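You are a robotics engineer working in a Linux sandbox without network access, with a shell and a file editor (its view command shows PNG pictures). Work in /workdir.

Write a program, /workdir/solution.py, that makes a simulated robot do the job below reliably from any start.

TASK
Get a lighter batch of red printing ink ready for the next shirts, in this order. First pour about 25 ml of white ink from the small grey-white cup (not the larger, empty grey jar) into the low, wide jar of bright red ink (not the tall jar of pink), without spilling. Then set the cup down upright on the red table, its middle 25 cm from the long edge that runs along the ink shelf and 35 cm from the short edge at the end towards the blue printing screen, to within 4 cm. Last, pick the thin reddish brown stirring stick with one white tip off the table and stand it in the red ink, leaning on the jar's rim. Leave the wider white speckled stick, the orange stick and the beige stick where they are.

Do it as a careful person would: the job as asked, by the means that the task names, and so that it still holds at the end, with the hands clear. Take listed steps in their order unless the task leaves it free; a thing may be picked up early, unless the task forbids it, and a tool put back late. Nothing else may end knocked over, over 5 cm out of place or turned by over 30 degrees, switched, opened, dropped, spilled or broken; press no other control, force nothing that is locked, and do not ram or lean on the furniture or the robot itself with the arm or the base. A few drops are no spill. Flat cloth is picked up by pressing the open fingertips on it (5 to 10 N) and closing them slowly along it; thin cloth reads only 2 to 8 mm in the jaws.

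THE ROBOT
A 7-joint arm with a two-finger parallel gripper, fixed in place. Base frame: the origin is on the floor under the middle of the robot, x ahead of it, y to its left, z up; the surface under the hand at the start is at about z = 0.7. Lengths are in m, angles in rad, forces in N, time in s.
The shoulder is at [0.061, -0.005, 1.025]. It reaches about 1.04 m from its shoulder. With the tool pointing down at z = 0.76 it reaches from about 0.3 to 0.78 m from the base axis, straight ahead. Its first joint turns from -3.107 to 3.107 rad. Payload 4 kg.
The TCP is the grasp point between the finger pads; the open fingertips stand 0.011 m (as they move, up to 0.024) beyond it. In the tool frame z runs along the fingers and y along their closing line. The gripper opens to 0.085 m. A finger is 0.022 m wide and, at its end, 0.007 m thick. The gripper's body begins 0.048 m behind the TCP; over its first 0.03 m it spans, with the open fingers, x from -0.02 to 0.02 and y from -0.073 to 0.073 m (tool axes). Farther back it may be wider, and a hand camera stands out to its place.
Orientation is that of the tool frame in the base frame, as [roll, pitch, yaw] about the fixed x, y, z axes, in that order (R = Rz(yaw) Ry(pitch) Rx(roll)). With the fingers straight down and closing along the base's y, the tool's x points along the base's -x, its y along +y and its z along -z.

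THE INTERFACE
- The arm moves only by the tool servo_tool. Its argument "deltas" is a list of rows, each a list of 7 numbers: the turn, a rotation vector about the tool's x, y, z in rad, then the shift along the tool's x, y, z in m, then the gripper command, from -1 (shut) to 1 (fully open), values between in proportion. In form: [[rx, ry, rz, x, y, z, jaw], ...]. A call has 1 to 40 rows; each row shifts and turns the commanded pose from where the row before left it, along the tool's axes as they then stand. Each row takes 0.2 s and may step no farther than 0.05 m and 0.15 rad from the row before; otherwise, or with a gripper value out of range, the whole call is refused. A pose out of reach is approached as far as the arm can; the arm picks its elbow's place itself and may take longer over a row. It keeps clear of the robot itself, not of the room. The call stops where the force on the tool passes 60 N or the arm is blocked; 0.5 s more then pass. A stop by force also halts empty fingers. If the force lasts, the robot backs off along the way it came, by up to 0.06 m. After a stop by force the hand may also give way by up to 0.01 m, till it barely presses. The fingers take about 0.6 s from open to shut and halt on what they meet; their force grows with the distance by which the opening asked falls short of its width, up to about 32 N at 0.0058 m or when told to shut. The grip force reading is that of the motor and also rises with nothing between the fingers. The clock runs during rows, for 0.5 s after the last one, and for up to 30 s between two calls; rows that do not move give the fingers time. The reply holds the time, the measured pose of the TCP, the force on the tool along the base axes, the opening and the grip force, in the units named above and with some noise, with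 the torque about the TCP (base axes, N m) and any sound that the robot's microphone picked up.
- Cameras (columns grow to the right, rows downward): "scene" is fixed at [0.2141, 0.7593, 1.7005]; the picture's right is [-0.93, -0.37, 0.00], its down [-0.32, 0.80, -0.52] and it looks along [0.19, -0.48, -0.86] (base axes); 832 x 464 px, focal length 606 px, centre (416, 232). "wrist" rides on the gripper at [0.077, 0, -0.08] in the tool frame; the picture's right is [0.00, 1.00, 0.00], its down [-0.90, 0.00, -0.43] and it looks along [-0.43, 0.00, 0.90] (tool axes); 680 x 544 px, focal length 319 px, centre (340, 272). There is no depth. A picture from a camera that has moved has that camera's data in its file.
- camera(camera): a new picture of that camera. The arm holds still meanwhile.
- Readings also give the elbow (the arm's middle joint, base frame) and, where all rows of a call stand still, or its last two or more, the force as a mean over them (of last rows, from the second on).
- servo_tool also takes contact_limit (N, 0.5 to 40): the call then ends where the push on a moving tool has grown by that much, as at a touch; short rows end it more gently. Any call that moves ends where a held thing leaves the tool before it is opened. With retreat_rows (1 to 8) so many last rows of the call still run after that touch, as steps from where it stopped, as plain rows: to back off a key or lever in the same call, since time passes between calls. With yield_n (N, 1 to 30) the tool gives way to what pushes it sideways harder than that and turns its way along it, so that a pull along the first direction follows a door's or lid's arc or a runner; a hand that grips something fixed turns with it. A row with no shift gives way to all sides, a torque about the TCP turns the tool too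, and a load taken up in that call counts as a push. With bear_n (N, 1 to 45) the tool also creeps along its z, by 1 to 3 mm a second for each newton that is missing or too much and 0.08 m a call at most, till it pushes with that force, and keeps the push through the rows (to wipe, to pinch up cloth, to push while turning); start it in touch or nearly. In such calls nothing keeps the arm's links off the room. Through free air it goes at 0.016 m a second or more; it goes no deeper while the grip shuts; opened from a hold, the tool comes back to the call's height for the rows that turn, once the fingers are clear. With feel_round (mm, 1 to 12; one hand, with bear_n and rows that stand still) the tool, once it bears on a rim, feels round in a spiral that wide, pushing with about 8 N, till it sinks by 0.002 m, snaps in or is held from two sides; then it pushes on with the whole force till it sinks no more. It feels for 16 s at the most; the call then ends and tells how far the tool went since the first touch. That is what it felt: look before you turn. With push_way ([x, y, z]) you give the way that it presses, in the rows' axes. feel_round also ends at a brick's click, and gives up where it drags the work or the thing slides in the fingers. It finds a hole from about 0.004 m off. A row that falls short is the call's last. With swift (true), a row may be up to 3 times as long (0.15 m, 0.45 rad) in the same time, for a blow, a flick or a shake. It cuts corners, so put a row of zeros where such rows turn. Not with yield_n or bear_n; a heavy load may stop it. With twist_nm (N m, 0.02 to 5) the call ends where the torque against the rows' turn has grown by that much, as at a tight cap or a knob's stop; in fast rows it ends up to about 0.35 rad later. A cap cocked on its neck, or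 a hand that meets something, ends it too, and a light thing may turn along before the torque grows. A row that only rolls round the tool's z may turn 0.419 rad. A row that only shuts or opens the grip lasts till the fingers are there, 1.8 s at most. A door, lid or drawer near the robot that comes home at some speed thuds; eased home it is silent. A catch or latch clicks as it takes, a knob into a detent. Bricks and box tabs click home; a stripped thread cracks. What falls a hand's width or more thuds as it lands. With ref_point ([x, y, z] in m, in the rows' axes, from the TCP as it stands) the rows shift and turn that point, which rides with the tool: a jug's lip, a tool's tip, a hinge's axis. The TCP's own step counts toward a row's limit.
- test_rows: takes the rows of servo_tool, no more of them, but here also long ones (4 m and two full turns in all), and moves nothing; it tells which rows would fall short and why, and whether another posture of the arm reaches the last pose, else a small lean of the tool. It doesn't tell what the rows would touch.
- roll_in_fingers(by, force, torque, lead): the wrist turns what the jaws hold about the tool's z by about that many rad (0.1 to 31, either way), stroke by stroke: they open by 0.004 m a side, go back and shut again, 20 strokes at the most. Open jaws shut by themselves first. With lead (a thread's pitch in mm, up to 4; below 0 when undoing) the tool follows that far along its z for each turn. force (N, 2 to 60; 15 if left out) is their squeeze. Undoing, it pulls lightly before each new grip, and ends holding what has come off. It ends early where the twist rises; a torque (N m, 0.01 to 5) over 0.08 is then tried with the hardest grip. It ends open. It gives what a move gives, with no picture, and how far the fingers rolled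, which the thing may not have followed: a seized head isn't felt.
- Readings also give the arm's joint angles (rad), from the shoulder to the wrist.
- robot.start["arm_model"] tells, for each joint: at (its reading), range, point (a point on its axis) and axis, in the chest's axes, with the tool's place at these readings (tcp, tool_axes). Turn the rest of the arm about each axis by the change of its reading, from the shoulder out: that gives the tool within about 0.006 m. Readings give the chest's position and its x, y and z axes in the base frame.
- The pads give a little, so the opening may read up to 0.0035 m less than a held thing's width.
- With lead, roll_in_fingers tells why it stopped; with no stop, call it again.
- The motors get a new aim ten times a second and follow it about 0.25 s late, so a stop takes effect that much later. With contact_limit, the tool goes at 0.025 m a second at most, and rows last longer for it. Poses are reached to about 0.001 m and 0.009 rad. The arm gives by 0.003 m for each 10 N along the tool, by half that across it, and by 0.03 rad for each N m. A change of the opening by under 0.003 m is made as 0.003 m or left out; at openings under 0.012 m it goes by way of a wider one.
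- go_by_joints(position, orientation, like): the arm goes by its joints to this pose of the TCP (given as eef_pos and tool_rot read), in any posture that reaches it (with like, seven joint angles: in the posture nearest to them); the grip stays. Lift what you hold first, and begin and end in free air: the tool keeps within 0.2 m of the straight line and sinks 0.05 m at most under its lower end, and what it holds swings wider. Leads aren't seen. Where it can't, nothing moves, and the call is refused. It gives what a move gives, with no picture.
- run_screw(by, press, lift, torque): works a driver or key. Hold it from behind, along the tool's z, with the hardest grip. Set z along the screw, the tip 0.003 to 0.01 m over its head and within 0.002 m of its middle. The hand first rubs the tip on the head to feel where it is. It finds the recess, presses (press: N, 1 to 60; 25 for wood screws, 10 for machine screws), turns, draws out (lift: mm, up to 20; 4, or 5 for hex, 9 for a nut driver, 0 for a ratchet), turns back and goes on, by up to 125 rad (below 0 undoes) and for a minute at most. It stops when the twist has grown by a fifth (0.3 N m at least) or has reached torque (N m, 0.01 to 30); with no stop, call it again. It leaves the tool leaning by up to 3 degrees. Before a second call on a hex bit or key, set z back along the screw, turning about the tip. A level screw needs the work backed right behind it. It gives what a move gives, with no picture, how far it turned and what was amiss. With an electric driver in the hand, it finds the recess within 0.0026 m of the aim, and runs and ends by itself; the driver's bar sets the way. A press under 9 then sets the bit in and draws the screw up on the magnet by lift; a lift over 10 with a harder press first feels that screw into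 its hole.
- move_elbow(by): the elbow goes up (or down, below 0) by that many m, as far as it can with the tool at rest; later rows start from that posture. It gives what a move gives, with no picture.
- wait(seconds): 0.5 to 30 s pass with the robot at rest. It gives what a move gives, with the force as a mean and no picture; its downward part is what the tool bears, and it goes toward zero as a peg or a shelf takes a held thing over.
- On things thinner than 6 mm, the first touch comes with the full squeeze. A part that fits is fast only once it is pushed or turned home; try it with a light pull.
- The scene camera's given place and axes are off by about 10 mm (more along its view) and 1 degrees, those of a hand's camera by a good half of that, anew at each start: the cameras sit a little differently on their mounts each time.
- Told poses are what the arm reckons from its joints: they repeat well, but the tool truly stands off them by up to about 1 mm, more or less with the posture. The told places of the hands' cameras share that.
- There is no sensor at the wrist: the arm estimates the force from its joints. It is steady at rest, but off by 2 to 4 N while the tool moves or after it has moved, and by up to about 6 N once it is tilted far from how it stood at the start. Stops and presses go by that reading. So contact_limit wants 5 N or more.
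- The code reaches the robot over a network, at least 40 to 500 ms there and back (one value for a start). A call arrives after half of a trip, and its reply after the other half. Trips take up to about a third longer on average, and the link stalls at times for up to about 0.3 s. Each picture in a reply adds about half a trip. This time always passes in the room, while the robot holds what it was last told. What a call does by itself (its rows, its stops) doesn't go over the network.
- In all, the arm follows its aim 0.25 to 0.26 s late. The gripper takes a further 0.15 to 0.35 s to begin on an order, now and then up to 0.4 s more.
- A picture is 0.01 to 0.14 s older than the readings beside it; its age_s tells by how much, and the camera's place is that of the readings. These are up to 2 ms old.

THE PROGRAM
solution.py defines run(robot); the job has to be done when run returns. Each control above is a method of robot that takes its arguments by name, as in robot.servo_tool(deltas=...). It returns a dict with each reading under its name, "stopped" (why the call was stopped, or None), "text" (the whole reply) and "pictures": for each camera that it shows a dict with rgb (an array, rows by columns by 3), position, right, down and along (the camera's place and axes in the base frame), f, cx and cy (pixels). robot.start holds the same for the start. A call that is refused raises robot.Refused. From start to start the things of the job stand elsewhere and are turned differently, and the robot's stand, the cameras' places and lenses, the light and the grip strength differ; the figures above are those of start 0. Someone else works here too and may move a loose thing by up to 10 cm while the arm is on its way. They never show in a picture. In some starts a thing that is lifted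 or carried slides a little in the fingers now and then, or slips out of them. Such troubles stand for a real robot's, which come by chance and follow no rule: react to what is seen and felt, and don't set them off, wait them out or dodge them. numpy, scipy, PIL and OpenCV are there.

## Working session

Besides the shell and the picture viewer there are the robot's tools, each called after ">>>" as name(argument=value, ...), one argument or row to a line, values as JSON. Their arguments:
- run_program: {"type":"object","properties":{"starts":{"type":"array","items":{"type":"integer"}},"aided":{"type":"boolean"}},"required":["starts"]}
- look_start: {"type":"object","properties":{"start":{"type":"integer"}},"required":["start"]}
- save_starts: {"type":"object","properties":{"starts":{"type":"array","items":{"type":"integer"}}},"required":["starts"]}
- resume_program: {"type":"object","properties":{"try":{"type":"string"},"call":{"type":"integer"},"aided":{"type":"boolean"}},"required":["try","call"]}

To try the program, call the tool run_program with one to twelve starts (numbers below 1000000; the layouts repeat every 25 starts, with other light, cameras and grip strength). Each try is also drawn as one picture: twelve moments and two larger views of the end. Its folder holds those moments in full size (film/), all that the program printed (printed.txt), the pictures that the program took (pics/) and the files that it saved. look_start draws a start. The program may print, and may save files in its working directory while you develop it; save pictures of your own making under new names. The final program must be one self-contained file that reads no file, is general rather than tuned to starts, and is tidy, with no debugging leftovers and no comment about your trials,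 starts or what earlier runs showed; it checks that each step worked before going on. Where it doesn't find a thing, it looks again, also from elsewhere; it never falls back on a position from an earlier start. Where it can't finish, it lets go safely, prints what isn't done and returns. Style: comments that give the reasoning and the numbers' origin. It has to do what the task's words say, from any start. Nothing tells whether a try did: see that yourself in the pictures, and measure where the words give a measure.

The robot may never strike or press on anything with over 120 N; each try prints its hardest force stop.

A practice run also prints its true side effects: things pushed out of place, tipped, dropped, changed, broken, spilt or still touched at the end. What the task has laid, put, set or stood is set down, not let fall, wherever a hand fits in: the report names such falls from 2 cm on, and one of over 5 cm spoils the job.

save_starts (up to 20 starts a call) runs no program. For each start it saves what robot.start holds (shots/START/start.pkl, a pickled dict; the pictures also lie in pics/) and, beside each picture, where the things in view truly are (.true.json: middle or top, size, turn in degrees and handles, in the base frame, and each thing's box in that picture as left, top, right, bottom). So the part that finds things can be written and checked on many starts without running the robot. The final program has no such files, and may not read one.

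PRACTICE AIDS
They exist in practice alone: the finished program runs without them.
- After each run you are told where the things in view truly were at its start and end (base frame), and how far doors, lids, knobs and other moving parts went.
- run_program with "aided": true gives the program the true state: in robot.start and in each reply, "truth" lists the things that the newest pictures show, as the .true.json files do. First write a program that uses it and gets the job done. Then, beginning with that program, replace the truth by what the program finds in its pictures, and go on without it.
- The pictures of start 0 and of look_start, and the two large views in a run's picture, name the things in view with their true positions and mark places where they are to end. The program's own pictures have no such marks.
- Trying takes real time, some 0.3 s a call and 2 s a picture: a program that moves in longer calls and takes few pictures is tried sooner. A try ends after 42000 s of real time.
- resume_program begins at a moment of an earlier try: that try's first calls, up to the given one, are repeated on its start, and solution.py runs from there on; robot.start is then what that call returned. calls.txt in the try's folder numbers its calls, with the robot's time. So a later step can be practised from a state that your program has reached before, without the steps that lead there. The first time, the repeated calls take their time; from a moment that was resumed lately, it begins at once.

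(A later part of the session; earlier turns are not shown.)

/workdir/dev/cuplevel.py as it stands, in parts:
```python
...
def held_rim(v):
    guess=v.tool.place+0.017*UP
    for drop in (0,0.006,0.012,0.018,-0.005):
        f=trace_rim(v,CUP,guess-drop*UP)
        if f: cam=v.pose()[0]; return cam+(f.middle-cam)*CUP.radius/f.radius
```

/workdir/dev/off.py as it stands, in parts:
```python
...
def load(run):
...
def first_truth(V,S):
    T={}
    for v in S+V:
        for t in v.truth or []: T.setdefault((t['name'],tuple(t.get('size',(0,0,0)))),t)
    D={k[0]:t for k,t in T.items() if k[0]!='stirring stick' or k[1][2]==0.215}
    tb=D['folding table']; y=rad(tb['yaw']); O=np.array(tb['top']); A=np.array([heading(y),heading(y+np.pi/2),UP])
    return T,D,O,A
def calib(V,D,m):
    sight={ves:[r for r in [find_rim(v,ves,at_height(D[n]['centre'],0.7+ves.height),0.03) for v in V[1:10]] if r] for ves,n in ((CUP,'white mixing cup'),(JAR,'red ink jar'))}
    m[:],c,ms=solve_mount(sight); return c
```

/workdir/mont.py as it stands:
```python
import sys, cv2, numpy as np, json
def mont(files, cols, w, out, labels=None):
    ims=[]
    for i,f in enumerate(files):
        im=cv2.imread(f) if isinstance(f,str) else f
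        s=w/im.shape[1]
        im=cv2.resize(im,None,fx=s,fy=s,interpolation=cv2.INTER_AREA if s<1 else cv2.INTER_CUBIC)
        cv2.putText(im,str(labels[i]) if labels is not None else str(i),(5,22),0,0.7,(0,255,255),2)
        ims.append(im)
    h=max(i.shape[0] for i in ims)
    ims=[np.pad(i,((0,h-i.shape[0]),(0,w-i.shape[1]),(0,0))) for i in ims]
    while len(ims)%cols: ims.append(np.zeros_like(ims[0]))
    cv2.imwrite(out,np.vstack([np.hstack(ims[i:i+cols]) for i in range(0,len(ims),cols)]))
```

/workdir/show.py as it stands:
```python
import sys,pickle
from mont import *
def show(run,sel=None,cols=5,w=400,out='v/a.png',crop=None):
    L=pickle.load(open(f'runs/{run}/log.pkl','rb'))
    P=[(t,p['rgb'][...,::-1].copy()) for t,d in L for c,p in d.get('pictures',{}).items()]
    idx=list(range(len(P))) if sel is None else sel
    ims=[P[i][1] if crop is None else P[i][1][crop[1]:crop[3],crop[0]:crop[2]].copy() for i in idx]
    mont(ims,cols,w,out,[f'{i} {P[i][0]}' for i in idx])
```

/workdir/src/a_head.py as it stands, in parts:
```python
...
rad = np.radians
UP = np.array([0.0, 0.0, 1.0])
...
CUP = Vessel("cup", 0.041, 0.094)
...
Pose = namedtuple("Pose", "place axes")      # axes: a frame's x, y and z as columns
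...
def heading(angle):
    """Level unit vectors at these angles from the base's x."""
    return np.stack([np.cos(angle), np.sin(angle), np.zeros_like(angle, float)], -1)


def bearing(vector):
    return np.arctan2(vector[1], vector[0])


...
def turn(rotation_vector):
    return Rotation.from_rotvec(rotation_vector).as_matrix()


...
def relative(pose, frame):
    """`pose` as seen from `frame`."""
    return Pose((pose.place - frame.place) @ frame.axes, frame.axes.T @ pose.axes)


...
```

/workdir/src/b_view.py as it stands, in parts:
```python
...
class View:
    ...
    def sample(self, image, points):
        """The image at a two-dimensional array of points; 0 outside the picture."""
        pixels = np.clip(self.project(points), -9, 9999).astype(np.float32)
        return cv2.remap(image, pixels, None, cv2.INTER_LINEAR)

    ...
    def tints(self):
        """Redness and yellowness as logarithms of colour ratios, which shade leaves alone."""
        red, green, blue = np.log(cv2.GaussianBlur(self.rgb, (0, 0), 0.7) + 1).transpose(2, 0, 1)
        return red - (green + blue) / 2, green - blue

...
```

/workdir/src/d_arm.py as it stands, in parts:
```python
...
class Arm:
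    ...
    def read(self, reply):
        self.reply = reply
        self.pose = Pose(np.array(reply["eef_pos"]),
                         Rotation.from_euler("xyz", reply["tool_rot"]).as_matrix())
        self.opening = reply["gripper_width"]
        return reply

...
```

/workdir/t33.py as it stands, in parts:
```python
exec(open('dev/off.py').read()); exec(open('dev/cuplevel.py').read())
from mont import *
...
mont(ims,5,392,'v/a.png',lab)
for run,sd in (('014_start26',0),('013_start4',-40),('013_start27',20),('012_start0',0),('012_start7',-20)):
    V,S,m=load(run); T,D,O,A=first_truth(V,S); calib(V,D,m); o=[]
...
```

```bash
cd /workdir && head -60 runs/015_start0/trace.txt; echo ......; cat runs/015_start1/trace.txt
```

```text
REFUSED go_by_joints fan/look_towards/look_from/jump it found no way there; nothing moved
[14.6] search: ('cup', True, [-2.2, 2.4, 0.0])
[14.6] search: ('red jar', True, [-0.3, 1.1, 0.0])
[18.9] see: ('red jar', 4.6, [2.0, 5.1, 0.0])
[23.4] see: ('red jar', 6.3, [6.5, 0.7, 0.0])
[32.5] see: ('red jar', 10.6, [-3.8, 3.2, 0.0])
[38.3] see: ('cup', 3.7, [0.2, 5.2, 0.0])
[42.8] see: ('cup', 6.0, [5.6, 2.5, 0.0])
[51.7] see: ('cup', 10.5, [-4.9, 1.6, 0.0])
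[51.7] calibrate: ('mount', [2.2, 3.0, 3.0], [-0.41, 0.22, -0.23], [0.5, -0.8, 0.2], [0.7, -1.0, -0.1])
[51.7] find_spot: ('uv', [121.3, 138.4], 'half', [592.1, 306.8])
[72.3] see: ('cup', 0.3, [0.3, -0.8, 0.2])
[72.3] choose: ('take the cup', [47], 'az', 58, 'room', 35.9, 'stretch', 0.0)
[76.5] see: ('cup', 0.2, [0.5, -0.8, 0.2])
[82.1] see: ('cup', 0.7, [1.0, -0.4, 0.2])
   ink_in_cup 154.6
[87.6] check_cup: ('hold', [-0.5, 0.5, -16.3], 'fill', 155, 'w', 0.0795, 19.1, ([-0.1, 0.1, 0.0], 0))
   ink_in_cup 153.0
[91.8] check_cup: ('hold', [-0.4, 0.6, -16.2], 'fill', 155, 'w', 0.0795, 18.7, ([0.3, -0.4, 0.0], 0))
[91.8] choose: ('pour', [10, -20], 'az', 44, 'room', 26.5, 'stretch', 0.0)
   ink_in_cup 158.2
[99.0] check_cup: ('hold', [-1.4, 0.3, -16.1], 'fill', 158, 'w', 0.0795, 18.5, ([0.8, -0.6, -0.0], 0))
[99.0] see: ('red jar', 0.4, [1.0, -0.8, -0.1])
[103.1] see: ('red jar', 0.1, [1.0, -0.8, -0.1])
[105.3] see: ('red jar', 0.4, [0.8, -0.5, -0.1])
[105.3] jar_room: (np.float64(60.3), np.float64(262.5), -2.9, 0.0795)
[107.3] jar_room: (np.float64(70.3), np.float64(271.2), -2.1, 0.0795)
[108.8] jar_room: (np.float64(72.3), np.float64(272.0), -1.1, 0.0795)
[110.2] jar_room: (np.float64(74.3), np.float64(276.7), -2.6, 0.0795)
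[111.6] jar_room: (np.float64(76.3), np.float64(274.3), -2.0, 0.0795)
[113.0] jar_room: (np.float64(78.3), np.float64(277.5), -1.8, 0.0795)
[114.3] jar_room: (np.float64(80.3), np.float64(277.5), -2.9, 0.0795)
[116.0] jar_room: (np.float64(82.3), np.float64(276.7), -2.1, 0.0795)
[117.6] jar_room: (np.float64(84.3), np.float64(281.4), -1.2, 0.0795)
[119.0] jar_room: (np.float64(86.3), np.float64(282.2), -2.9, 0.0795)
[120.4] jar_room: (np.float64(88.3), np.float64(282.2), -2.8, 0.0795)
[121.8] jar_room: (np.float64(90.3), np.float64(283.8), -1.4, 0.0795)
[123.2] trickle: 0
[126.7] jar_room: (np.float64(60.3), np.float64(265.7), -2.6, 0.0795)
[132.4] choose: ('pour', [10, -20], 'az', 44, 'room', 27.3, 'stretch', 0.0)
   ink_in_cup 72.7
[134.9] check_cup: ('hold', [-1.3, 0.2, -15.9], 'fill', 158, 'w', 0.0795, 18.1, ([1.0, 0.2, -0.4], 0))
[134.9] see: ('red jar', 0.5, [1.3, -0.5, -0.1])
[138.7] see: ('red jar', 0.4, [1.0, -0.7, -0.1])
[140.9] see: ('red jar', 0.5, [0.7, -0.4, -0.1])
[140.9] jar_room: (np.float64(59.9), np.float64(267.3), -0.8, 0.0795)
[142.9] jar_room: (np.float64(69.9), np.float64(277.5), -0.9, 0.0795)
[144.3] jar_room: (np.float64(71.9), np.float64(279.1), -1.2, 0.0795)
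[145.7] jar_room: (np.float64(73.9), np.float64(281.4), -0.4, 0.0795)
[147.1] jar_room: (np.float64(75.9), np.float64(283.0), -1.3, 0.0795)
[148.5] jar_room: (np.float64(77.9), np.float64(286.1), -1.6, 0.0795)
[150.0] jar_room: (np.float64(79.9), np.float64(285.3), -1.3, 0.0795)
[151.4] jar_room: (np.float64(81.9), np.float64(286.9), -1.0, 0.0795)
[152.8] jar_room: (np.float64(83.9), np.float64(286.9), -1.6, 0.0795)
[154.3] jar_room: (np.float64(85.9), np.float64(288.4), -1.2, 0.0795)
[155.7] jar_room: (np.float64(87.9), np.float64(291.6), -3.1, 0.0795)
[157.1] jar_room: (np.float64(89.9), np.float64(289.2), -1.5, 0.0795)
[158.5] jar_room: (np.float64(91.9), np.float64(291.6), -2.1, 0.0795)
[159.9] trickle: 0
[163.4] jar_room: (np.float64(59.9), np.float64(268.8), -1.5, 0.0795)
......
[13.9] search: ('cup', True, [-4.0, 10.2, 0.0])
[13.9] search: ('red jar', True, [-1.4, 8.8, 0.0])
[17.9] see: ('red jar', 6.4, [-5.0, 3.4, 0.0])
[22.3] see: ('red jar', 5.2, [0.1, 4.5, 0.0])
[31.3] see: ('red jar', 8.9, [-6.9, -1.0, 0.0])
[37.1] see: ('cup', 7.5, [-5.9, 2.9, 0.0])
[41.4] see: ('cup', 5.3, [-1.0, 4.8, 0.0])
[50.0] see: ('cup', 8.9, [-6.8, -1.9, 0.0])
[50.0] calibrate: ('mount', [4.2, 2.8, 7.9], [0.09, 0.12, 0.0], [-2.0, 0.1, 0.1], [-2.0, -0.3, -0.1])
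[50.0] find_spot: ('uv', [118.4, 139.4], 'half', [591.0, 307.9])
[71.6] see: ('cup', 0.2, [-2.2, 0.1, 0.1])
[71.6] choose: ('take the cup', [27], 'az', 58, 'room', 30.7, 'stretch', 0.0)
[74.6] see: ('cup', 0.3, [-2.0, -0.2, 0.1])
[80.1] see: ('cup', 0.4, [-1.5, -0.2, 0.1])
   ink_in_cup 154.1
[85.7] check_cup: ('hold', [-0.4, 0.0, -17.0], 'fill', 154, 'w', 0.0792, 17.1, ([-1.7, -0.1, -0.4], 0))
   ink_in_cup 155.4
[90.0] check_cup: ('hold', [-0.3, -0.2, -16.6], 'fill', 155, 'w', 0.0792, 16.2, ([-2.4, -0.1, 0.0], 0))
[90.0] choose: ('pour', [-17, 0], 'az', 47, 'room', 33.4, 'stretch', 0.0)
   ink_in_cup 156.3
[94.1] check_cup: ('hold', [-0.6, 0.9, -16.6], 'fill', 156, 'w', 0.0792, 16.9, ([-2.5, 0.1, -0.6], 0))
[94.1] see: ('red jar', 0.3, [-2.2, -0.4, -0.1])
[98.0] see: ('red jar', 0.7, [-2.2, 0.3, -0.1])
[100.2] see: ('red jar', None, [-2.2, 0.3, -0.1])
[105.8] choose: ('pour', [-17, 0], 'az', 47, 'room', 33.7, 'stretch', 0.0)
   ink_in_cup 157.1
[108.3] check_cup: ('hold', [-0.9, 0.8, -16.7], 'fill', 157, 'w', 0.0792, 16.3, ([-2.4, -0.0, -0.6], 1))
[108.3] see: ('red jar', 0.5, [-2.1, -0.2, -0.1])
[112.2] see: ('red jar', 0.2, [-2.1, 0.0, -0.1])
[114.2] see: ('red jar', None, [-2.1, 0.0, -0.1])
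[119.9] choose: ('pour', [-17, 0], 'az', 47, 'room', 33.8, 'stretch', 0.0)
   ink_in_cup 142.4
[122.3] check_cup: ('hold', [1.3, 0.7, -16.5], 'fill', 157, 'w', 0.078, 16.5, ([-3.6, -0.1, -0.2], 3))
[122.3] see: ('red jar', 0.3, [-2.1, -0.3, -0.1])
[125.9] see: ('red jar', 0.8, [-2.1, 0.5, -0.1])
[128.0] see: ('red jar', None, [-2.1, 0.5, -0.1])
[133.5] choose: ('pour', [-17, 0], 'az', 47, 'room', 32.2, 'stretch', 0.0)
   ink_in_cup 142.5
[136.0] check_cup: ('hold', [1.4, 1.0, -16.5], 'fill', 157, 'w', 0.078, 16.8, ([-5.5, 0.7, 0.3], 6))
[136.0] see: ('red jar', 1.0, [-1.8, -0.5, -0.1])
[139.7] see: ('red jar', 0.7, [-2.2, 0.2, -0.1])
[141.9] see: ('red jar', None, [-2.2, 0.2, -0.1])
[147.6] choose: ('pour', [-17, 0], 'az', 47, 'room', 32.1, 'stretch', 0.0)
   ink_in_cup 133.2
[150.0] check_cup: ('hold', [3.0, 1.0, -7.4], 'fill', 157, 'w', 0.0772, 19.0, ([-7.9, 1.7, 0.4], 9))
[150.0] see: ('red jar', 1.3, [-2.2, -0.7, -0.1])
[153.6] see: ('red jar', 0.9, [-2.1, 0.2, -0.1])
[155.7] see: ('red jar', None, [17.9, -5.8, -0.1])
[160.5] choose: ('pour', [-17, 0], 'az', 47, 'room', 37.2, 'stretch', 0.0)
   ink_in_cup 151.7
[162.9] check_cup: ('hold', [3.1, 0.9, 2.9], 'fill', 157, 'w', 0.0772, 21.7, ([-10.6, 2.5, 0.9], 11))
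[162.9] see: ('red jar', 1.7, [-2.6, -0.0, -0.1])
[166.6] see: ('red jar', 0.5, [-2.4, 0.5, -0.1])
[168.7] see: ('red jar', None, [17.6, -6.5, -0.1])
[173.3] choose: ('pour', [-17, 0], 'az', 47, 'room', 38.9, 'stretch', 0.0)
   ink_in_cup 339.0
[176.1] check_cup: ('hold', [2.7, 1.1, 5.5], 'fill', 339, 'w', 0.0772, 21.2, ([-11.7, 3.0, 0.5], 14))
[176.1] see: ('red jar', 0.5, [-1.9, -0.5, -0.1])
[179.9] see: ('red jar', 0.8, [-2.1, 0.3, -0.1])
[181.2] see: ('red jar', 0.3, [-1.8, 0.1, -0.1])
[185.5] choose: ('pour', [-17, 0], 'az', 47, 'room', 39.3, 'stretch', 0.4)
[186.6] stop in pour/reach_jar/travel/move: stopped in row 1: the held thing left the tool; the commande [0.374, 0.4024, 0.91]
```

View /workdir/runs/015_start0/film.png

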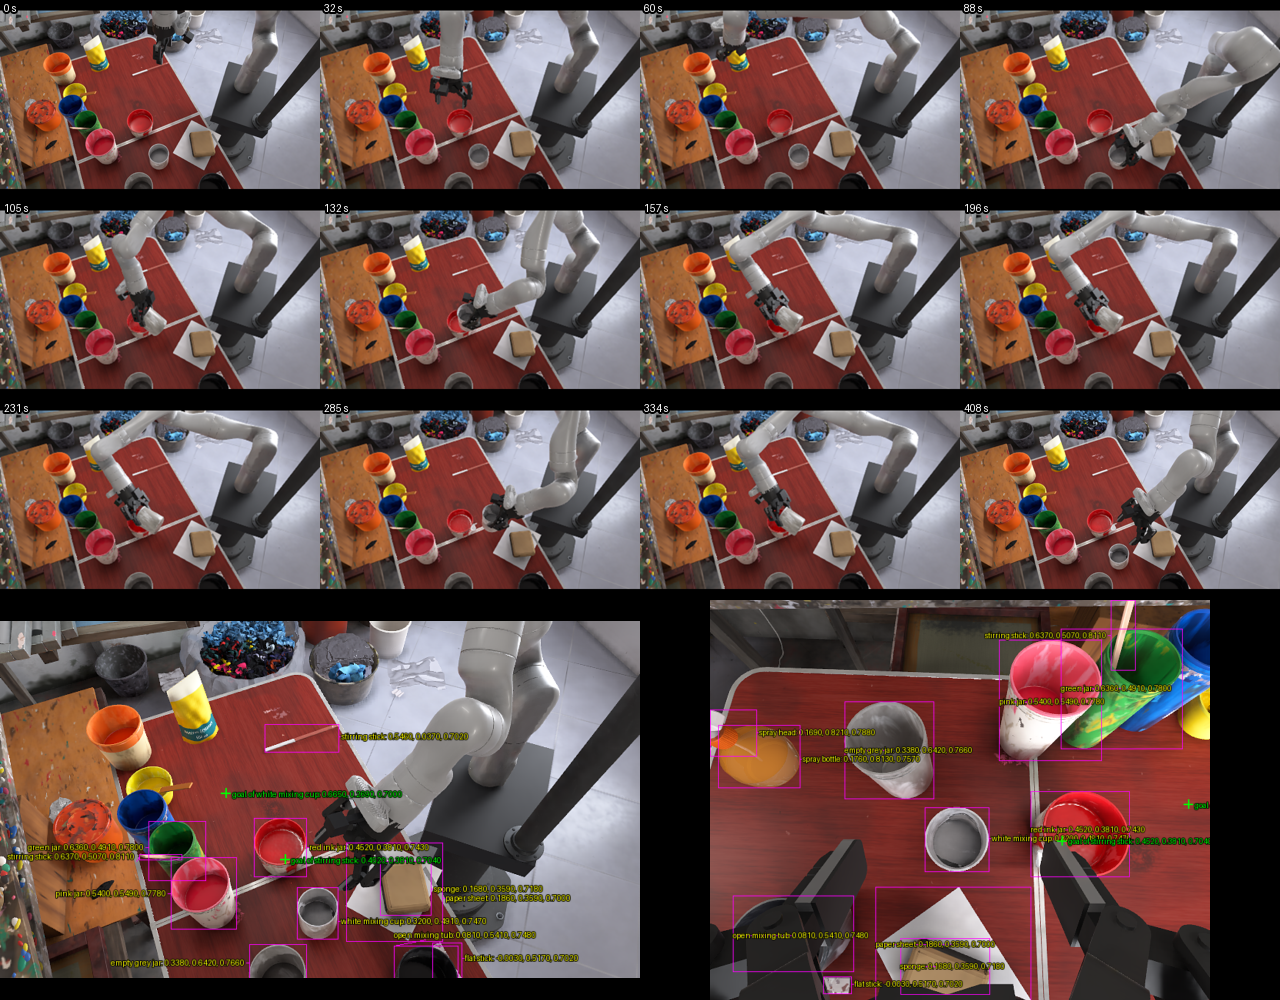

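```bash
cd /workdir && cat > t34.py <<'E'
import pickle,sys
for run in sys.argv[1:]:
    L=pickle.load(open(f'runs/{run}/log.pkl','rb'))
    i=0
    for t,d in L:
        for c,p in d.get('pictures',{}).items():
            if i>18 and i<48: print(i,t.split('/')[-2:],d.get('t'),end='; ')
            i+=1
    print()
E
python t34.py 015_start0 015_start1
```

```text
19 ['look', 'look'] None; 20 ['look', 'look'] None; 21 ['look', 'look'] None; 22 ['jar_room', 'look'] None; 23 ['jar_room', 'look'] None; 24 ['jar_room', 'look'] None; 25 ['jar_room', 'look'] None; 26 ['jar_room', 'look'] None; 27 ['jar_room', 'look'] None; 28 ['jar_room', 'look'] None; 29 ['jar_room', 'look'] None; 30 ['jar_room', 'look'] None; 31 ['jar_room', 'look'] None; 32 ['jar_room', 'look'] None; 33 ['jar_room', 'look'] None; 34 ['jar_room', 'look'] None; 35 ['check_cup', 'look'] None; 36 ['look', 'look'] None; 37 ['look', 'look'] None; 38 ['look', 'look'] None; 39 ['jar_room', 'look'] None; 40 ['jar_room', 'look'] None; 41 ['jar_room', 'look'] None; 42 ['jar_room', 'look'] None; 43 ['jar_room', 'look'] None; 44 ['jar_room', 'look'] None; 45 ['jar_room', 'look'] None; 46 ['jar_room', 'look'] None; 47 ['jar_room', 'look'] None; 
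19 ['look', 'look'] None; 20 ['look', 'look'] None; 21 ['look', 'look'] None; 22 ['check_cup', 'look'] None; 23 ['look', 'look'] None; 24 ['look', 'look'] None; 25 ['look', 'look'] None; 26 ['check_cup', 'look'] None; 27 ['look', 'look'] None; 28 ['look', 'look'] None; 29 ['look', 'look'] None; 30 ['check_cup', 'look'] None; 31 ['look', 'look'] None; 32 ['look', 'look'] None; 33 ['look', 'look'] None; 34 ['check_cup', 'look'] None; 35 ['look', 'look'] None; 36 ['look', 'look'] None; 37 ['look', 'look'] None; 38 ['check_cup', 'look'] None; 39 ['look', 'look'] None; 40 ['look', 'look'] None; 41 ['look', 'look'] None; 42 ['check_cup', 'look'] None; 43 ['look', 'look'] None; 44 ['look', 'look'] None; 45 ['look', 'look'] None; 46 ['jar_room', 'look'] None; 
```

```bash
cd /workdir && python -c "
from show import *
show('015_start0',[21,22,23,24,25,26,27,28,29,31,33,34],cols=4,w=400,crop=(170,200,510,544))
" && echo ok
```

```text
ok
```

View /workdir/v/a.png

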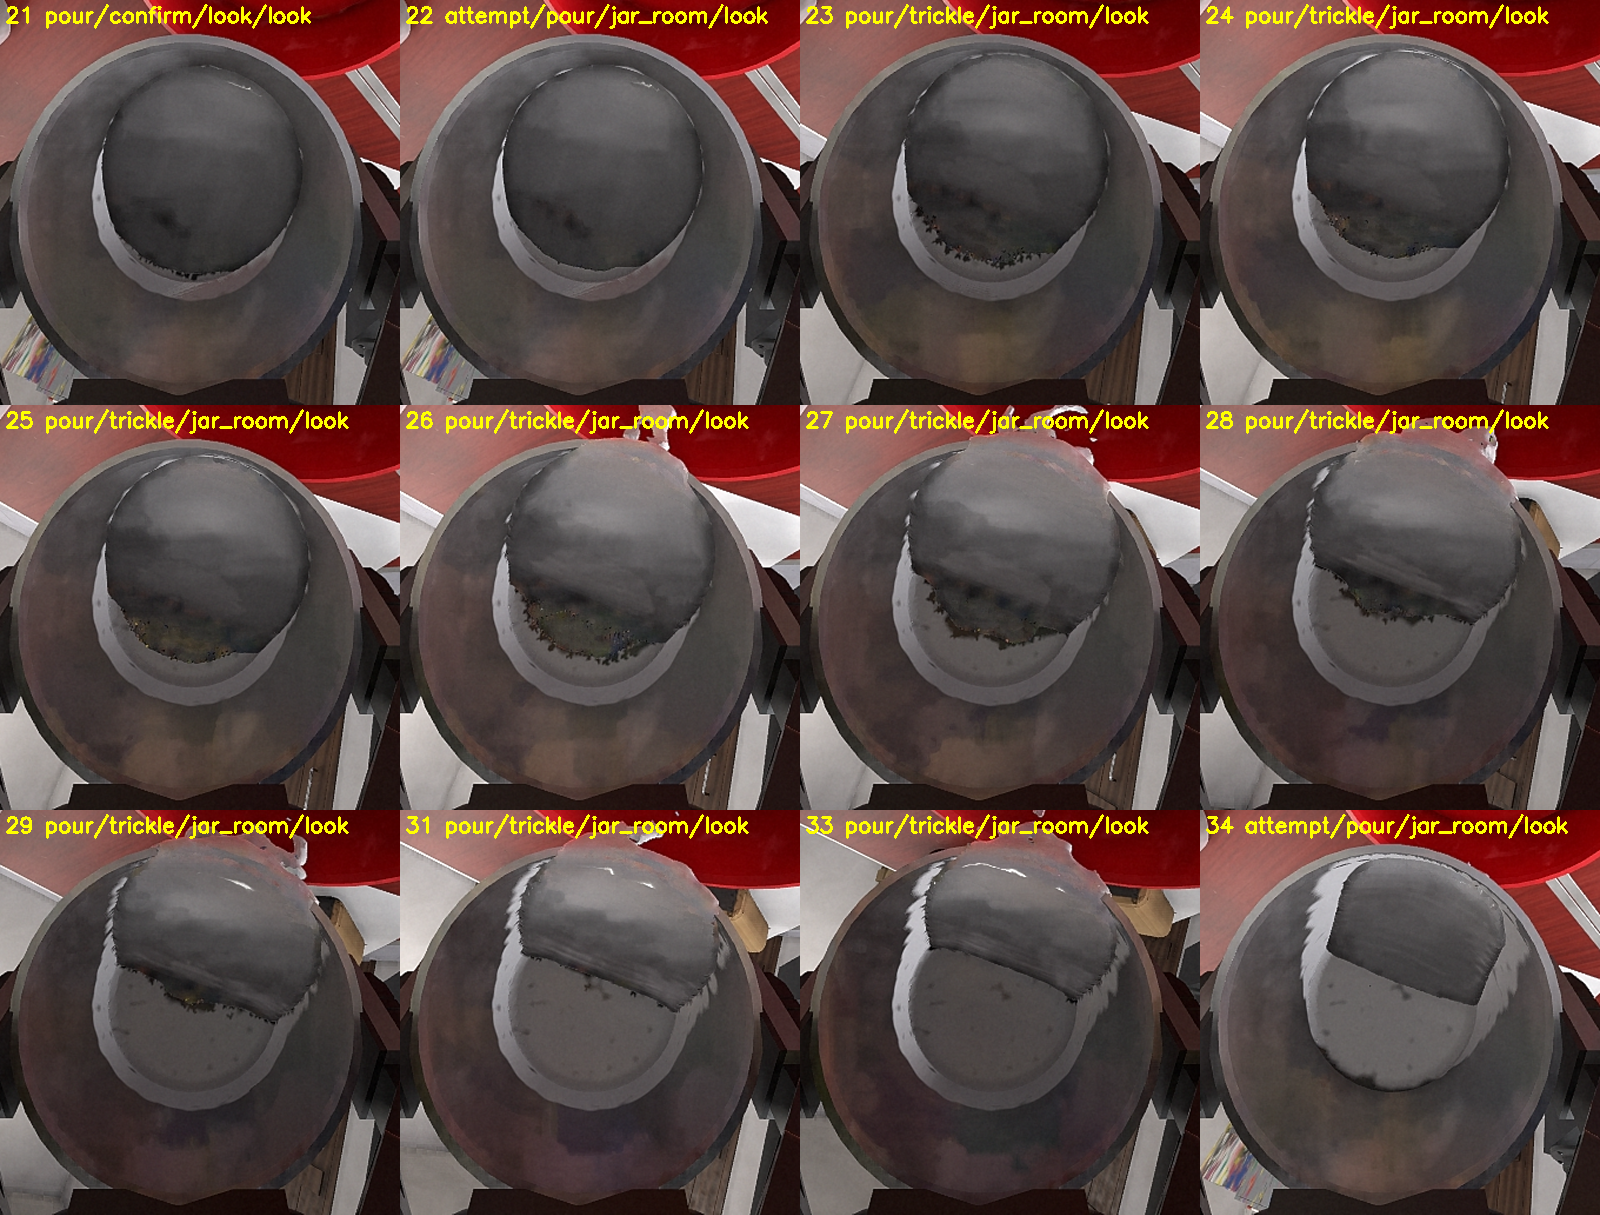

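```bash
cd /workdir && python -c "
from show import *
show('015_start0',[22,25,26,27,29,31,33,34],cols=4,w=360,crop=(230,0,560,290))
" && echo ok
```

```text
ok
```

View /workdir/v/a.png

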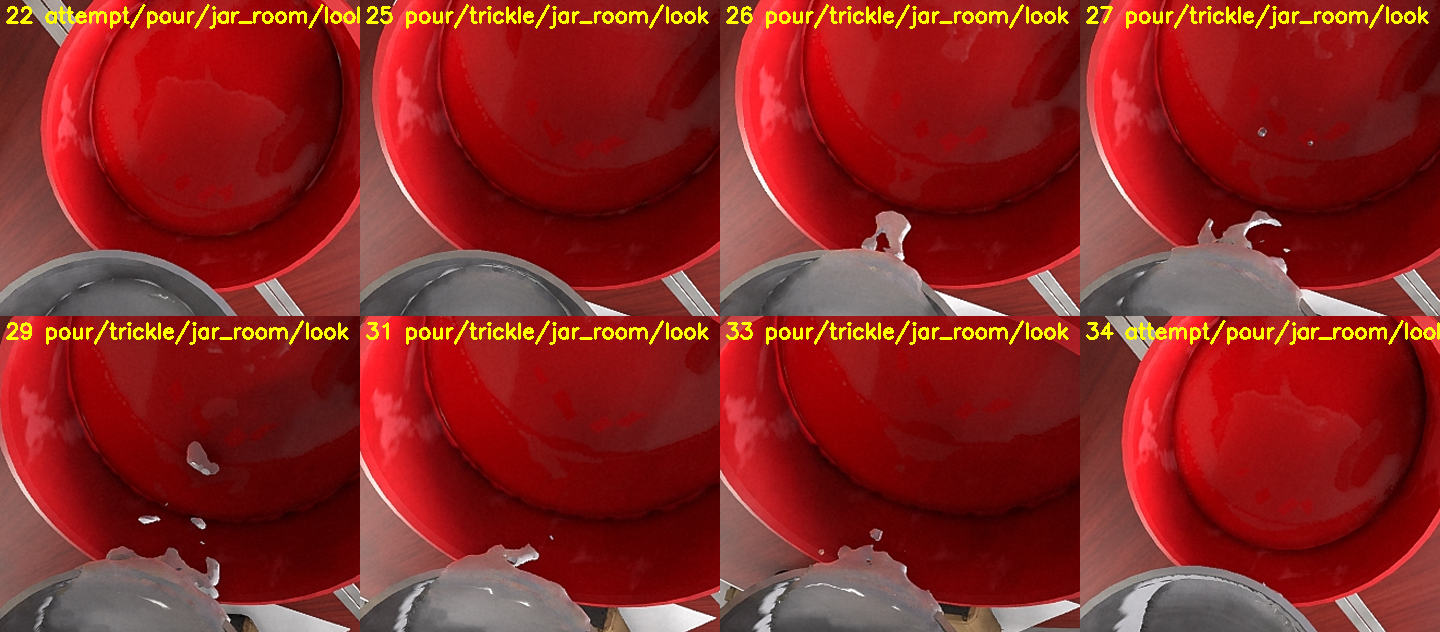

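```bash
cd /workdir && python -c "
from show import *
show('015_start1',[19,20,21,25,34,42],cols=3,w=480)
" && echo ok
```

```text
ok
```

View /workdir/v/a.png

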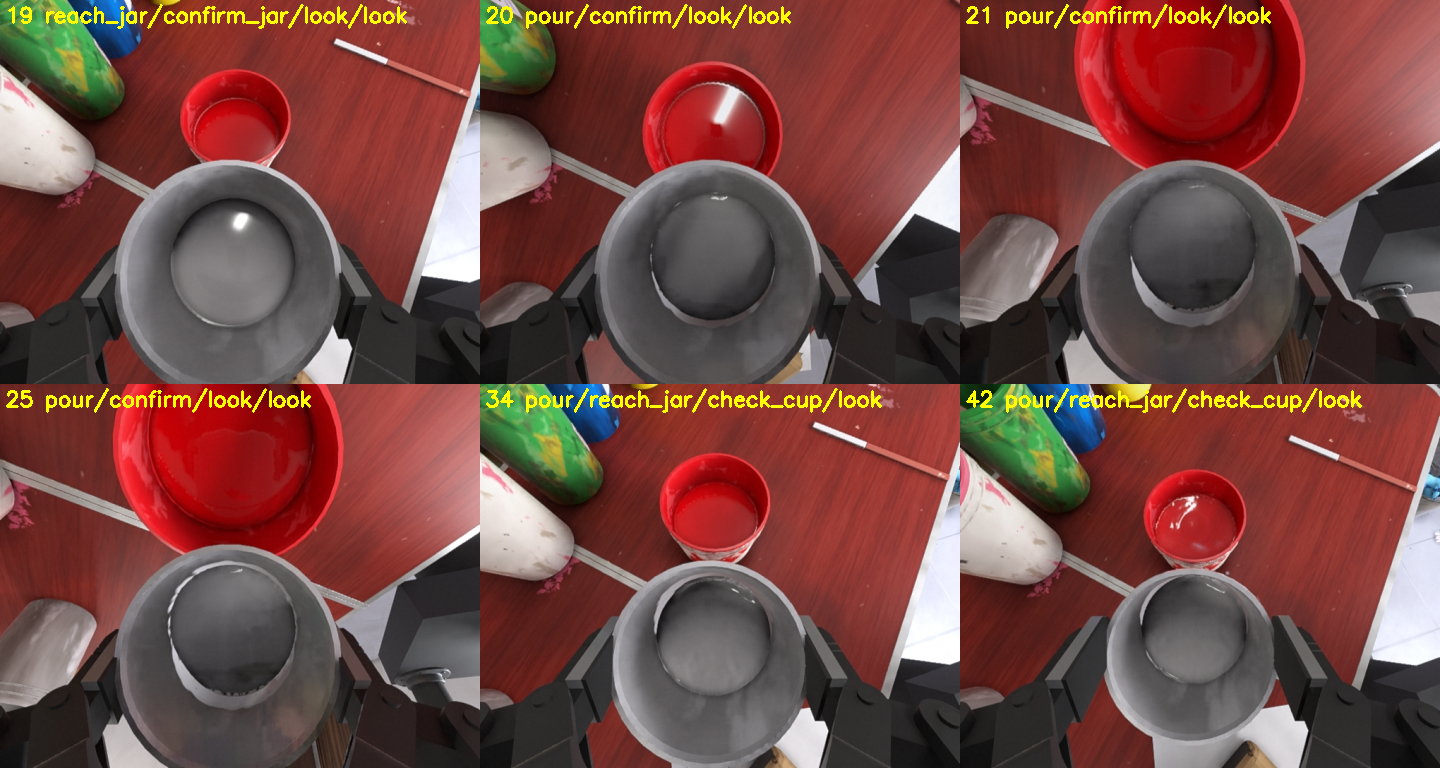

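```bash
cd /workdir && ls dev && cat dev/x_scale.py && cat > t35.py <<'E'
import pickle,sys
L=pickle.load(open('runs/006_start0/log.pkl','rb'))
for t,d in L:
    if d.get('call',('',))[0]=='wait': print(d['t'],d['call'][1],d['contact_force'],d['wrist_torque'],d['tool_rot'])
print([d['text'] for t,d in L if d.get('call',('',))[0]=='wait'][-1])
E
python t35.py | tail -60
```

```text
base.py
cuplevel.py
e1.py
e2.py
e3.py
e4.py
e5.py
ed.py
off.py
vis0.py
wrap.py
x_cal.py
x_flow.py
x_scale.py
x_survey.py
x_weigh.py

RNG = np.random.default_rng(1); W = {}
def weigh(self, tag, home, n=160):
    out = []
    for k in range(n):
        a = Pose(home.place + RNG.normal(size=3) * 0.006, turn(RNG.normal(size=3) * 0.02) @ home.axes)
        self.arm.move([a, home], 0.015, 0.05)
        r = self.arm.wait(0.5); out.append(r['mean force'] + r['wrist_torque'])
        if k == 10 and time.time() - weigh.t0 > 300: break
    W[tag] = np.array(out); pickle.dump(W, open('w.pkl', 'wb'))
    print(tag, len(out), W[tag].mean(0).round(2), W[tag].std(0).round(2), 'real', round(time.time() - T0))
def big(self):
    plan = self.reach_jar(); self.tilt = 0
    for t in (30, 60): self.tip(plan, rad(t)); self.confirm(JAR, 0.008)
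    r0 = self.jar_room(); self.tip(plan, rad(86)); t0 = self.robot.t; F = []
    while self.robot.t < t0 + 9:
        q = self.jar_room(); r = self.arm.wait(0.5); F.append((round(r['t'] - t0, 1), round(r0 - q), r['mean force'][2]))
    self.tip(plan, rad(60)); self.arm.wait(1); print('big', round(r0 - self.jar_room(), 1), F); self.tip(plan, 0)
    self.arm.wait(4); self.check_cup()
def _run(robot):
    global T0; T0 = time.time()
    job = Job(robot); job.attempt(job.survey); job.attempt(job.take_cup); job.reach_jar(); home = job.arm.pose
    weigh.t0 = time.time(); weigh(job, 'full', home)
    job.attempt(job.pour); print('poured', job.poured, 'fill', job.fill); job.arm.wait(4); job.check_cup()
    big(job); job.travel(home); weigh.t0 = time.time(); weigh(job, 'less', home)
    job.attempt(job.set_cup_down); job.arm.jump(raised(home, 1.0)); job.travel(home); weigh.t0 = time.time(); weigh(job, 'none', home)Traceback (most recent call last):
  File "/workdir/t35.py", line 5, in <module>
    print([d['text'] for t,d in L if d.get('call',('',))[0]=='wait'][-1])
          ~~~~~~~~~~~~~~~~~~~~~~~~~~~~~~~~~~~~~~~~~~~~~~~~~~~~~~~~~~^^^^
IndexError: list index out of range
```

```bash
cd /workdir && cat > t35.py <<'E'
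import pickle,sys
L=pickle.load(open('runs/006_start0/log.pkl','rb'))
W=[d for t,d in L if 'mean force' in d]
print(len(L),len(W))
for d in W[-70:]: print(d['t'],d['mean force'],d['wrist_torque'],round(d['tool_rot'][1],2))
print(W[-1]['text'])
E
python t35.py | tail -90; cat runs/014_start26/printed.txt
```

```text
135 64
14.0 [0.36, -1.71, 0.18] [0.3, 0.23, 0.11] -0.6
28.2 [1.73, -1.27, 1.26] [0.27, 0.38, 0.1] -0.61
33.0 [1.72, -1.26, 1.25] [0.29, 0.37, 0.09] -0.61
39.8 [0.98, -1.67, 0.55] [0.4, 0.22, 0.23] -0.61
44.5 [0.96, -1.67, 0.58] [0.39, 0.23, 0.25] -0.61
51.3 [0.57, -0.34, -0.39] [0.22, 0.14, -0.03] -0.61
56.1 [0.57, -0.38, -0.4] [0.24, 0.13, -0.03] -0.61
65.0 [0.68, 0.03, -2.23] [-0.03, 0.33, -0.06] 0.51
66.8 [0.67, 0.03, -2.2] [0.0, 0.33, -0.08] 0.51
68.5 [0.67, 0.03, -2.19] [0.0, 0.33, -0.08] 0.51
70.3 [0.64, -0.01, -2.21] [0.0, 0.32, -0.06] 0.51
72.1 [0.59, -0.06, -2.2] [0.0, 0.31, -0.07] 0.51
83.8 [1.42, -1.72, -0.95] [0.32, 0.22, 0.14] -0.61
88.6 [1.43, -1.7, -0.94] [0.3, 0.22, 0.15] -0.61
97.5 [1.09, -0.77, -2.42] [0.01, 0.29, -0.17] 0.58
99.3 [1.07, -0.74, -2.41] [0.0, 0.3, -0.15] 0.58
101.1 [1.08, -0.76, -2.44] [0.02, 0.3, -0.16] 0.58
102.8 [1.08, -0.74, -2.47] [0.0, 0.3, -0.15] 0.58
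104.6 [1.07, -0.71, -2.45] [0.01, 0.3, -0.14] 0.58
116.3 [-0.08, -1.08, 0.01] [0.11, -0.03, 0.19] -0.61
121.1 [-0.05, -1.06, -0.01] [0.1, -0.05, 0.18] -0.61
130.3 [0.19, 0.19, -2.45] [-0.1, 0.21, -0.01] 0.6
132.0 [0.21, 0.19, -2.47] [-0.1, 0.2, -0.01] 0.6
133.8 [0.23, 0.23, -2.5] [-0.11, 0.19, -0.01] 0.6
135.6 [0.26, 0.23, -2.49] [-0.11, 0.2, -0.01] 0.6
137.3 [0.26, 0.28, -2.48] [-0.11, 0.22, -0.02] 0.6
150.7 [0.28, -1.34, -1.13] [0.22, 0.0, 0.13] -0.61
155.4 [0.28, -1.3, -1.17] [0.22, 0.0, 0.13] -0.61
164.4 [0.39, 1.05, -3.12] [-0.21, 0.27, 0.03] 0.64
166.2 [0.4, 1.02, -3.12] [-0.19, 0.31, 0.01] 0.64
167.9 [0.41, 1.01, -3.13] [-0.18, 0.29, 0.01] 0.64
169.7 [0.43, 1.01, -3.12] [-0.2, 0.3, 0.03] 0.64
171.5 [0.45, 1.0, -3.08] [-0.19, 0.31, 0.02] 0.64
183.2 [0.24, -1.17, 2.19] [0.19, 0.25, 0.11] -0.61
187.9 [0.22, -1.19, 2.2] [0.2, 0.27, 0.09] -0.61
197.1 [1.65, 3.2, -1.2] [-0.52, 0.24, 0.15] 0.68
198.9 [1.62, 3.17, -1.21] [-0.52, 0.25, 0.16] 0.68
200.7 [1.64, 3.13, -1.24] [-0.51, 0.23, 0.15] 0.68
202.4 [1.64, 3.11, -1.2] [-0.51, 0.25, 0.14] 0.68
204.2 [1.64, 3.1, -1.22] [-0.49, 0.25, 0.15] 0.68
215.9 [-0.03, -0.25, -1.07] [0.08, -0.21, 0.02] -0.61
220.7 [-0.03, -0.27, -1.06] [0.09, -0.23, 0.02] -0.61
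229.6 [0.98, 1.17, -3.7] [-0.03, 0.45, -0.06] 0.71
231.4 [0.97, 1.19, -3.66] [-0.03, 0.45, -0.06] 0.71
233.2 [0.99, 1.21, -3.62] [-0.03, 0.46, -0.05] 0.71
234.9 [1.02, 1.24, -3.59] [-0.05, 0.47, -0.05] 0.71
236.7 [1.0, 1.23, -3.57] [-0.03, 0.47, -0.05] 0.71
248.4 [0.19, -2.12, 0.29] [0.35, 0.14, 0.19] -0.61
253.2 [0.16, -2.11, 0.27] [0.36, 0.14, 0.17] -0.61
262.3 [0.17, 0.14, -1.84] [-0.08, 0.2, -0.13] 0.75
264.1 [0.15, 0.15, -1.83] [-0.08, 0.2, -0.12] 0.75
265.8 [0.13, 0.13, -1.83] [-0.06, 0.19, -0.11] 0.75
267.6 [0.13, 0.14, -1.82] [-0.06, 0.19, -0.13] 0.75
269.4 [0.14, 0.19, -1.84] [-0.05, 0.19, -0.09] 0.75
281.3 [1.11, -0.34, -1.18] [0.14, 0.04, 0.12] -0.61
286.1 [1.09, -0.36, -1.19] [0.14, 0.08, 0.13] -0.61
295.0 [0.67, 0.61, -1.67] [-0.11, 0.19, -0.06] 0.81
296.8 [0.69, 0.6, -1.61] [-0.08, 0.21, -0.05] 0.81
298.5 [0.7, 0.59, -1.56] [-0.09, 0.2, -0.03] 0.81
300.3 [0.71, 0.58, -1.53] [-0.1, 0.21, -0.04] 0.81
302.1 [0.73, 0.6, -1.48] [-0.1, 0.19, -0.04] 0.81
316.4 [1.0, -0.35, -0.47] [0.17, 0.09, 0.1] -0.61
321.1 [0.96, -0.37, -0.47] [0.18, 0.07, 0.09] -0.61
333.2 [2.0, -0.68, 0.22] [0.17, 0.16, 0.14] -0.61
t: 333.2
eef_pos: [0.6659, 0.2691, 0.7768]
tool_rot: [-3.14, -0.608, 0.382]
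contact_force: [2.1, -0.6, -0.1]
mean force: [2.0, -0.68, 0.22]
wrist_torque: [0.17, 0.16, 0.14]
gripper_width: 0.0851
gripper_force: 0.1
joint angles: [0.463, 0.864, 0.056, 1.721, 0.232, -0.051, -0.291]
elbow: [0.3489, 0.1379, 1.298]
joints allow a turn about the tool's z of: [4.712, -5.934]
chest position: [-0.0001, 0.0001, 1.0248]
chest axes: [[1.0, 0.0, 0.0], [0.0, 1.0, 0.0], [0.0, 0.0, 1.0]]
full 160 [-0.78  0.58 -0.54 -0.1   0.15 -0.11] [0.55 0.56 0.55 0.13 0.13 0.11] real 707
poured 26.12094127253775 fill 164.27923424994594
big -1.6 [(1.6, -19, -1.52), (3.2, -21, -1.41), (4.8, -21, -1.35), (6.4, -21, -1.33), (8.0, -21, -1.29), (9.6, -21, -1.27)]
less 160 [-0.82  0.54  0.09 -0.14  0.18 -0.11] [0.55 0.57 0.59 0.12 0.14 0.11] real 2853
none 160 [-0.89  0.78  1.55 -0.17  0.23 -0.13] [0.53 0.55 0.55 0.12 0.13 0.12] real 3453
end at 1361.0 calls 1065 low elbow 1.2209
```

```bash
cd /workdir && ls runs/015_start1/film | tr '\n' ' ' && python -c "
import cv2,glob
from mont import *
f=sorted(glob.glob('runs/015_start1/film/*'))
im=cv2.imread('runs/015_start1/film.png'); print(im.shape)
cv2.imwrite('v/a.png',im[600:,:])
" && echo ok
```

```text
00_0s.png 01_14s.png 02_37s.png 03_59s.png 04_72s.png 05_91s.png 06_105s.png 07_126s.png 08_140s.png 09_156s.png 10_184s.png 11_197s.png (1000, 1280, 3)
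ok
```

View /workdir/v/a.png

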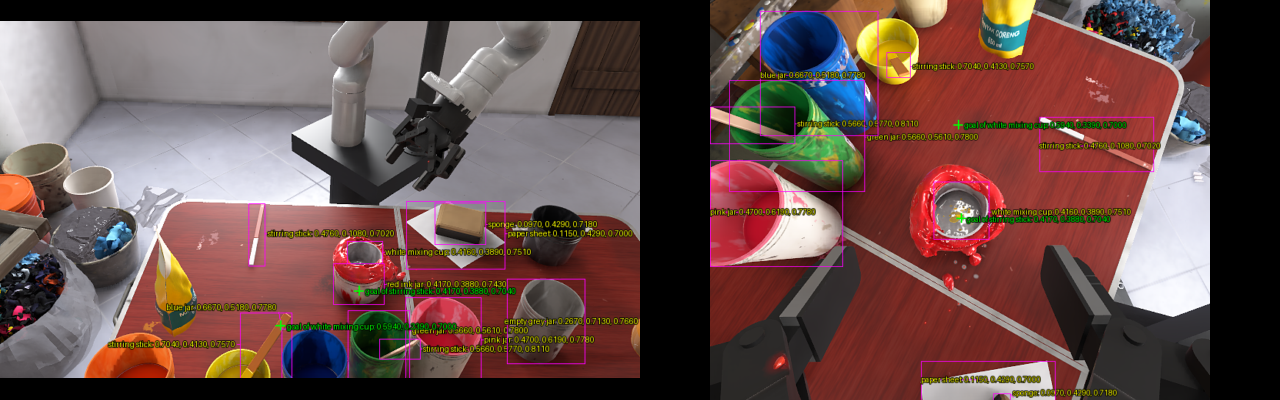

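```bash
cd /workdir && cat > t36.py <<'E'
exec(open('dev/off.py').read())
import cv2
from mont import mont
def lip_profile(v, rim, axes, side, thr=0.9):
    ang=side+rad(np.arange(-40,41,1.0))
    out=heading(ang)@axes.T
    r=CUP.radius+np.arange(-0.006,0.016,0.0002)
    pts=rim+r[:,None]*out[:,None]
    red=v.sample(v.tints[0],pts)
    return ang,r,red
ims=[]
for run,sel in (('015_start0',[22,25,26,27,31]),('014_start26',None),('013_start4',None),('013_start27',None)):
    V,S,m=load(run); T,D,O,A=first_truth(V,S); calib(V,D,m)
    k=[i for i,v in enumerate(V) if 'check_cup' in v.tag][2]
    v=V[k]; exec(open('dev/cuplevel.py').read()); rim=held_rim(v); way=bearing(v.tool.axes[:,0]); hold=relative(v.tool,Pose(rim,turn(way*UP)))
    row=[]
    for i,v in enumerate(V[k:k+60],k):
        axes=v.tool.axes@hold.axes.T; rim=v.tool.place-axes@hold.place
        tilt=np.degrees(np.arccos(axes[2,2]))
        if tilt<65: continue
        down=axes.T@-UP; side=bearing(down)
        ang,r,red=lip_profile(v,rim,axes,side)
        im=cv2.applyColorMap(np.clip(red.T[::-1]*100,0,255).astype(np.uint8),cv2.COLORMAP_JET)
        im=cv2.resize(im,(162,110)); cv2.putText(im,f'{tilt:.1f}',(2,105),0,0.5,(255,255,255),1); row.append(im)
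        if len(row)==9: break
    while len(row)<9: row.append(np.zeros((110,162,3),np.uint8))
    ims.append(np.hstack(row))
cv2.imwrite('v/a.png',np.vstack(ims))
E
python t36.py && echo ok
```

```text
ok
```

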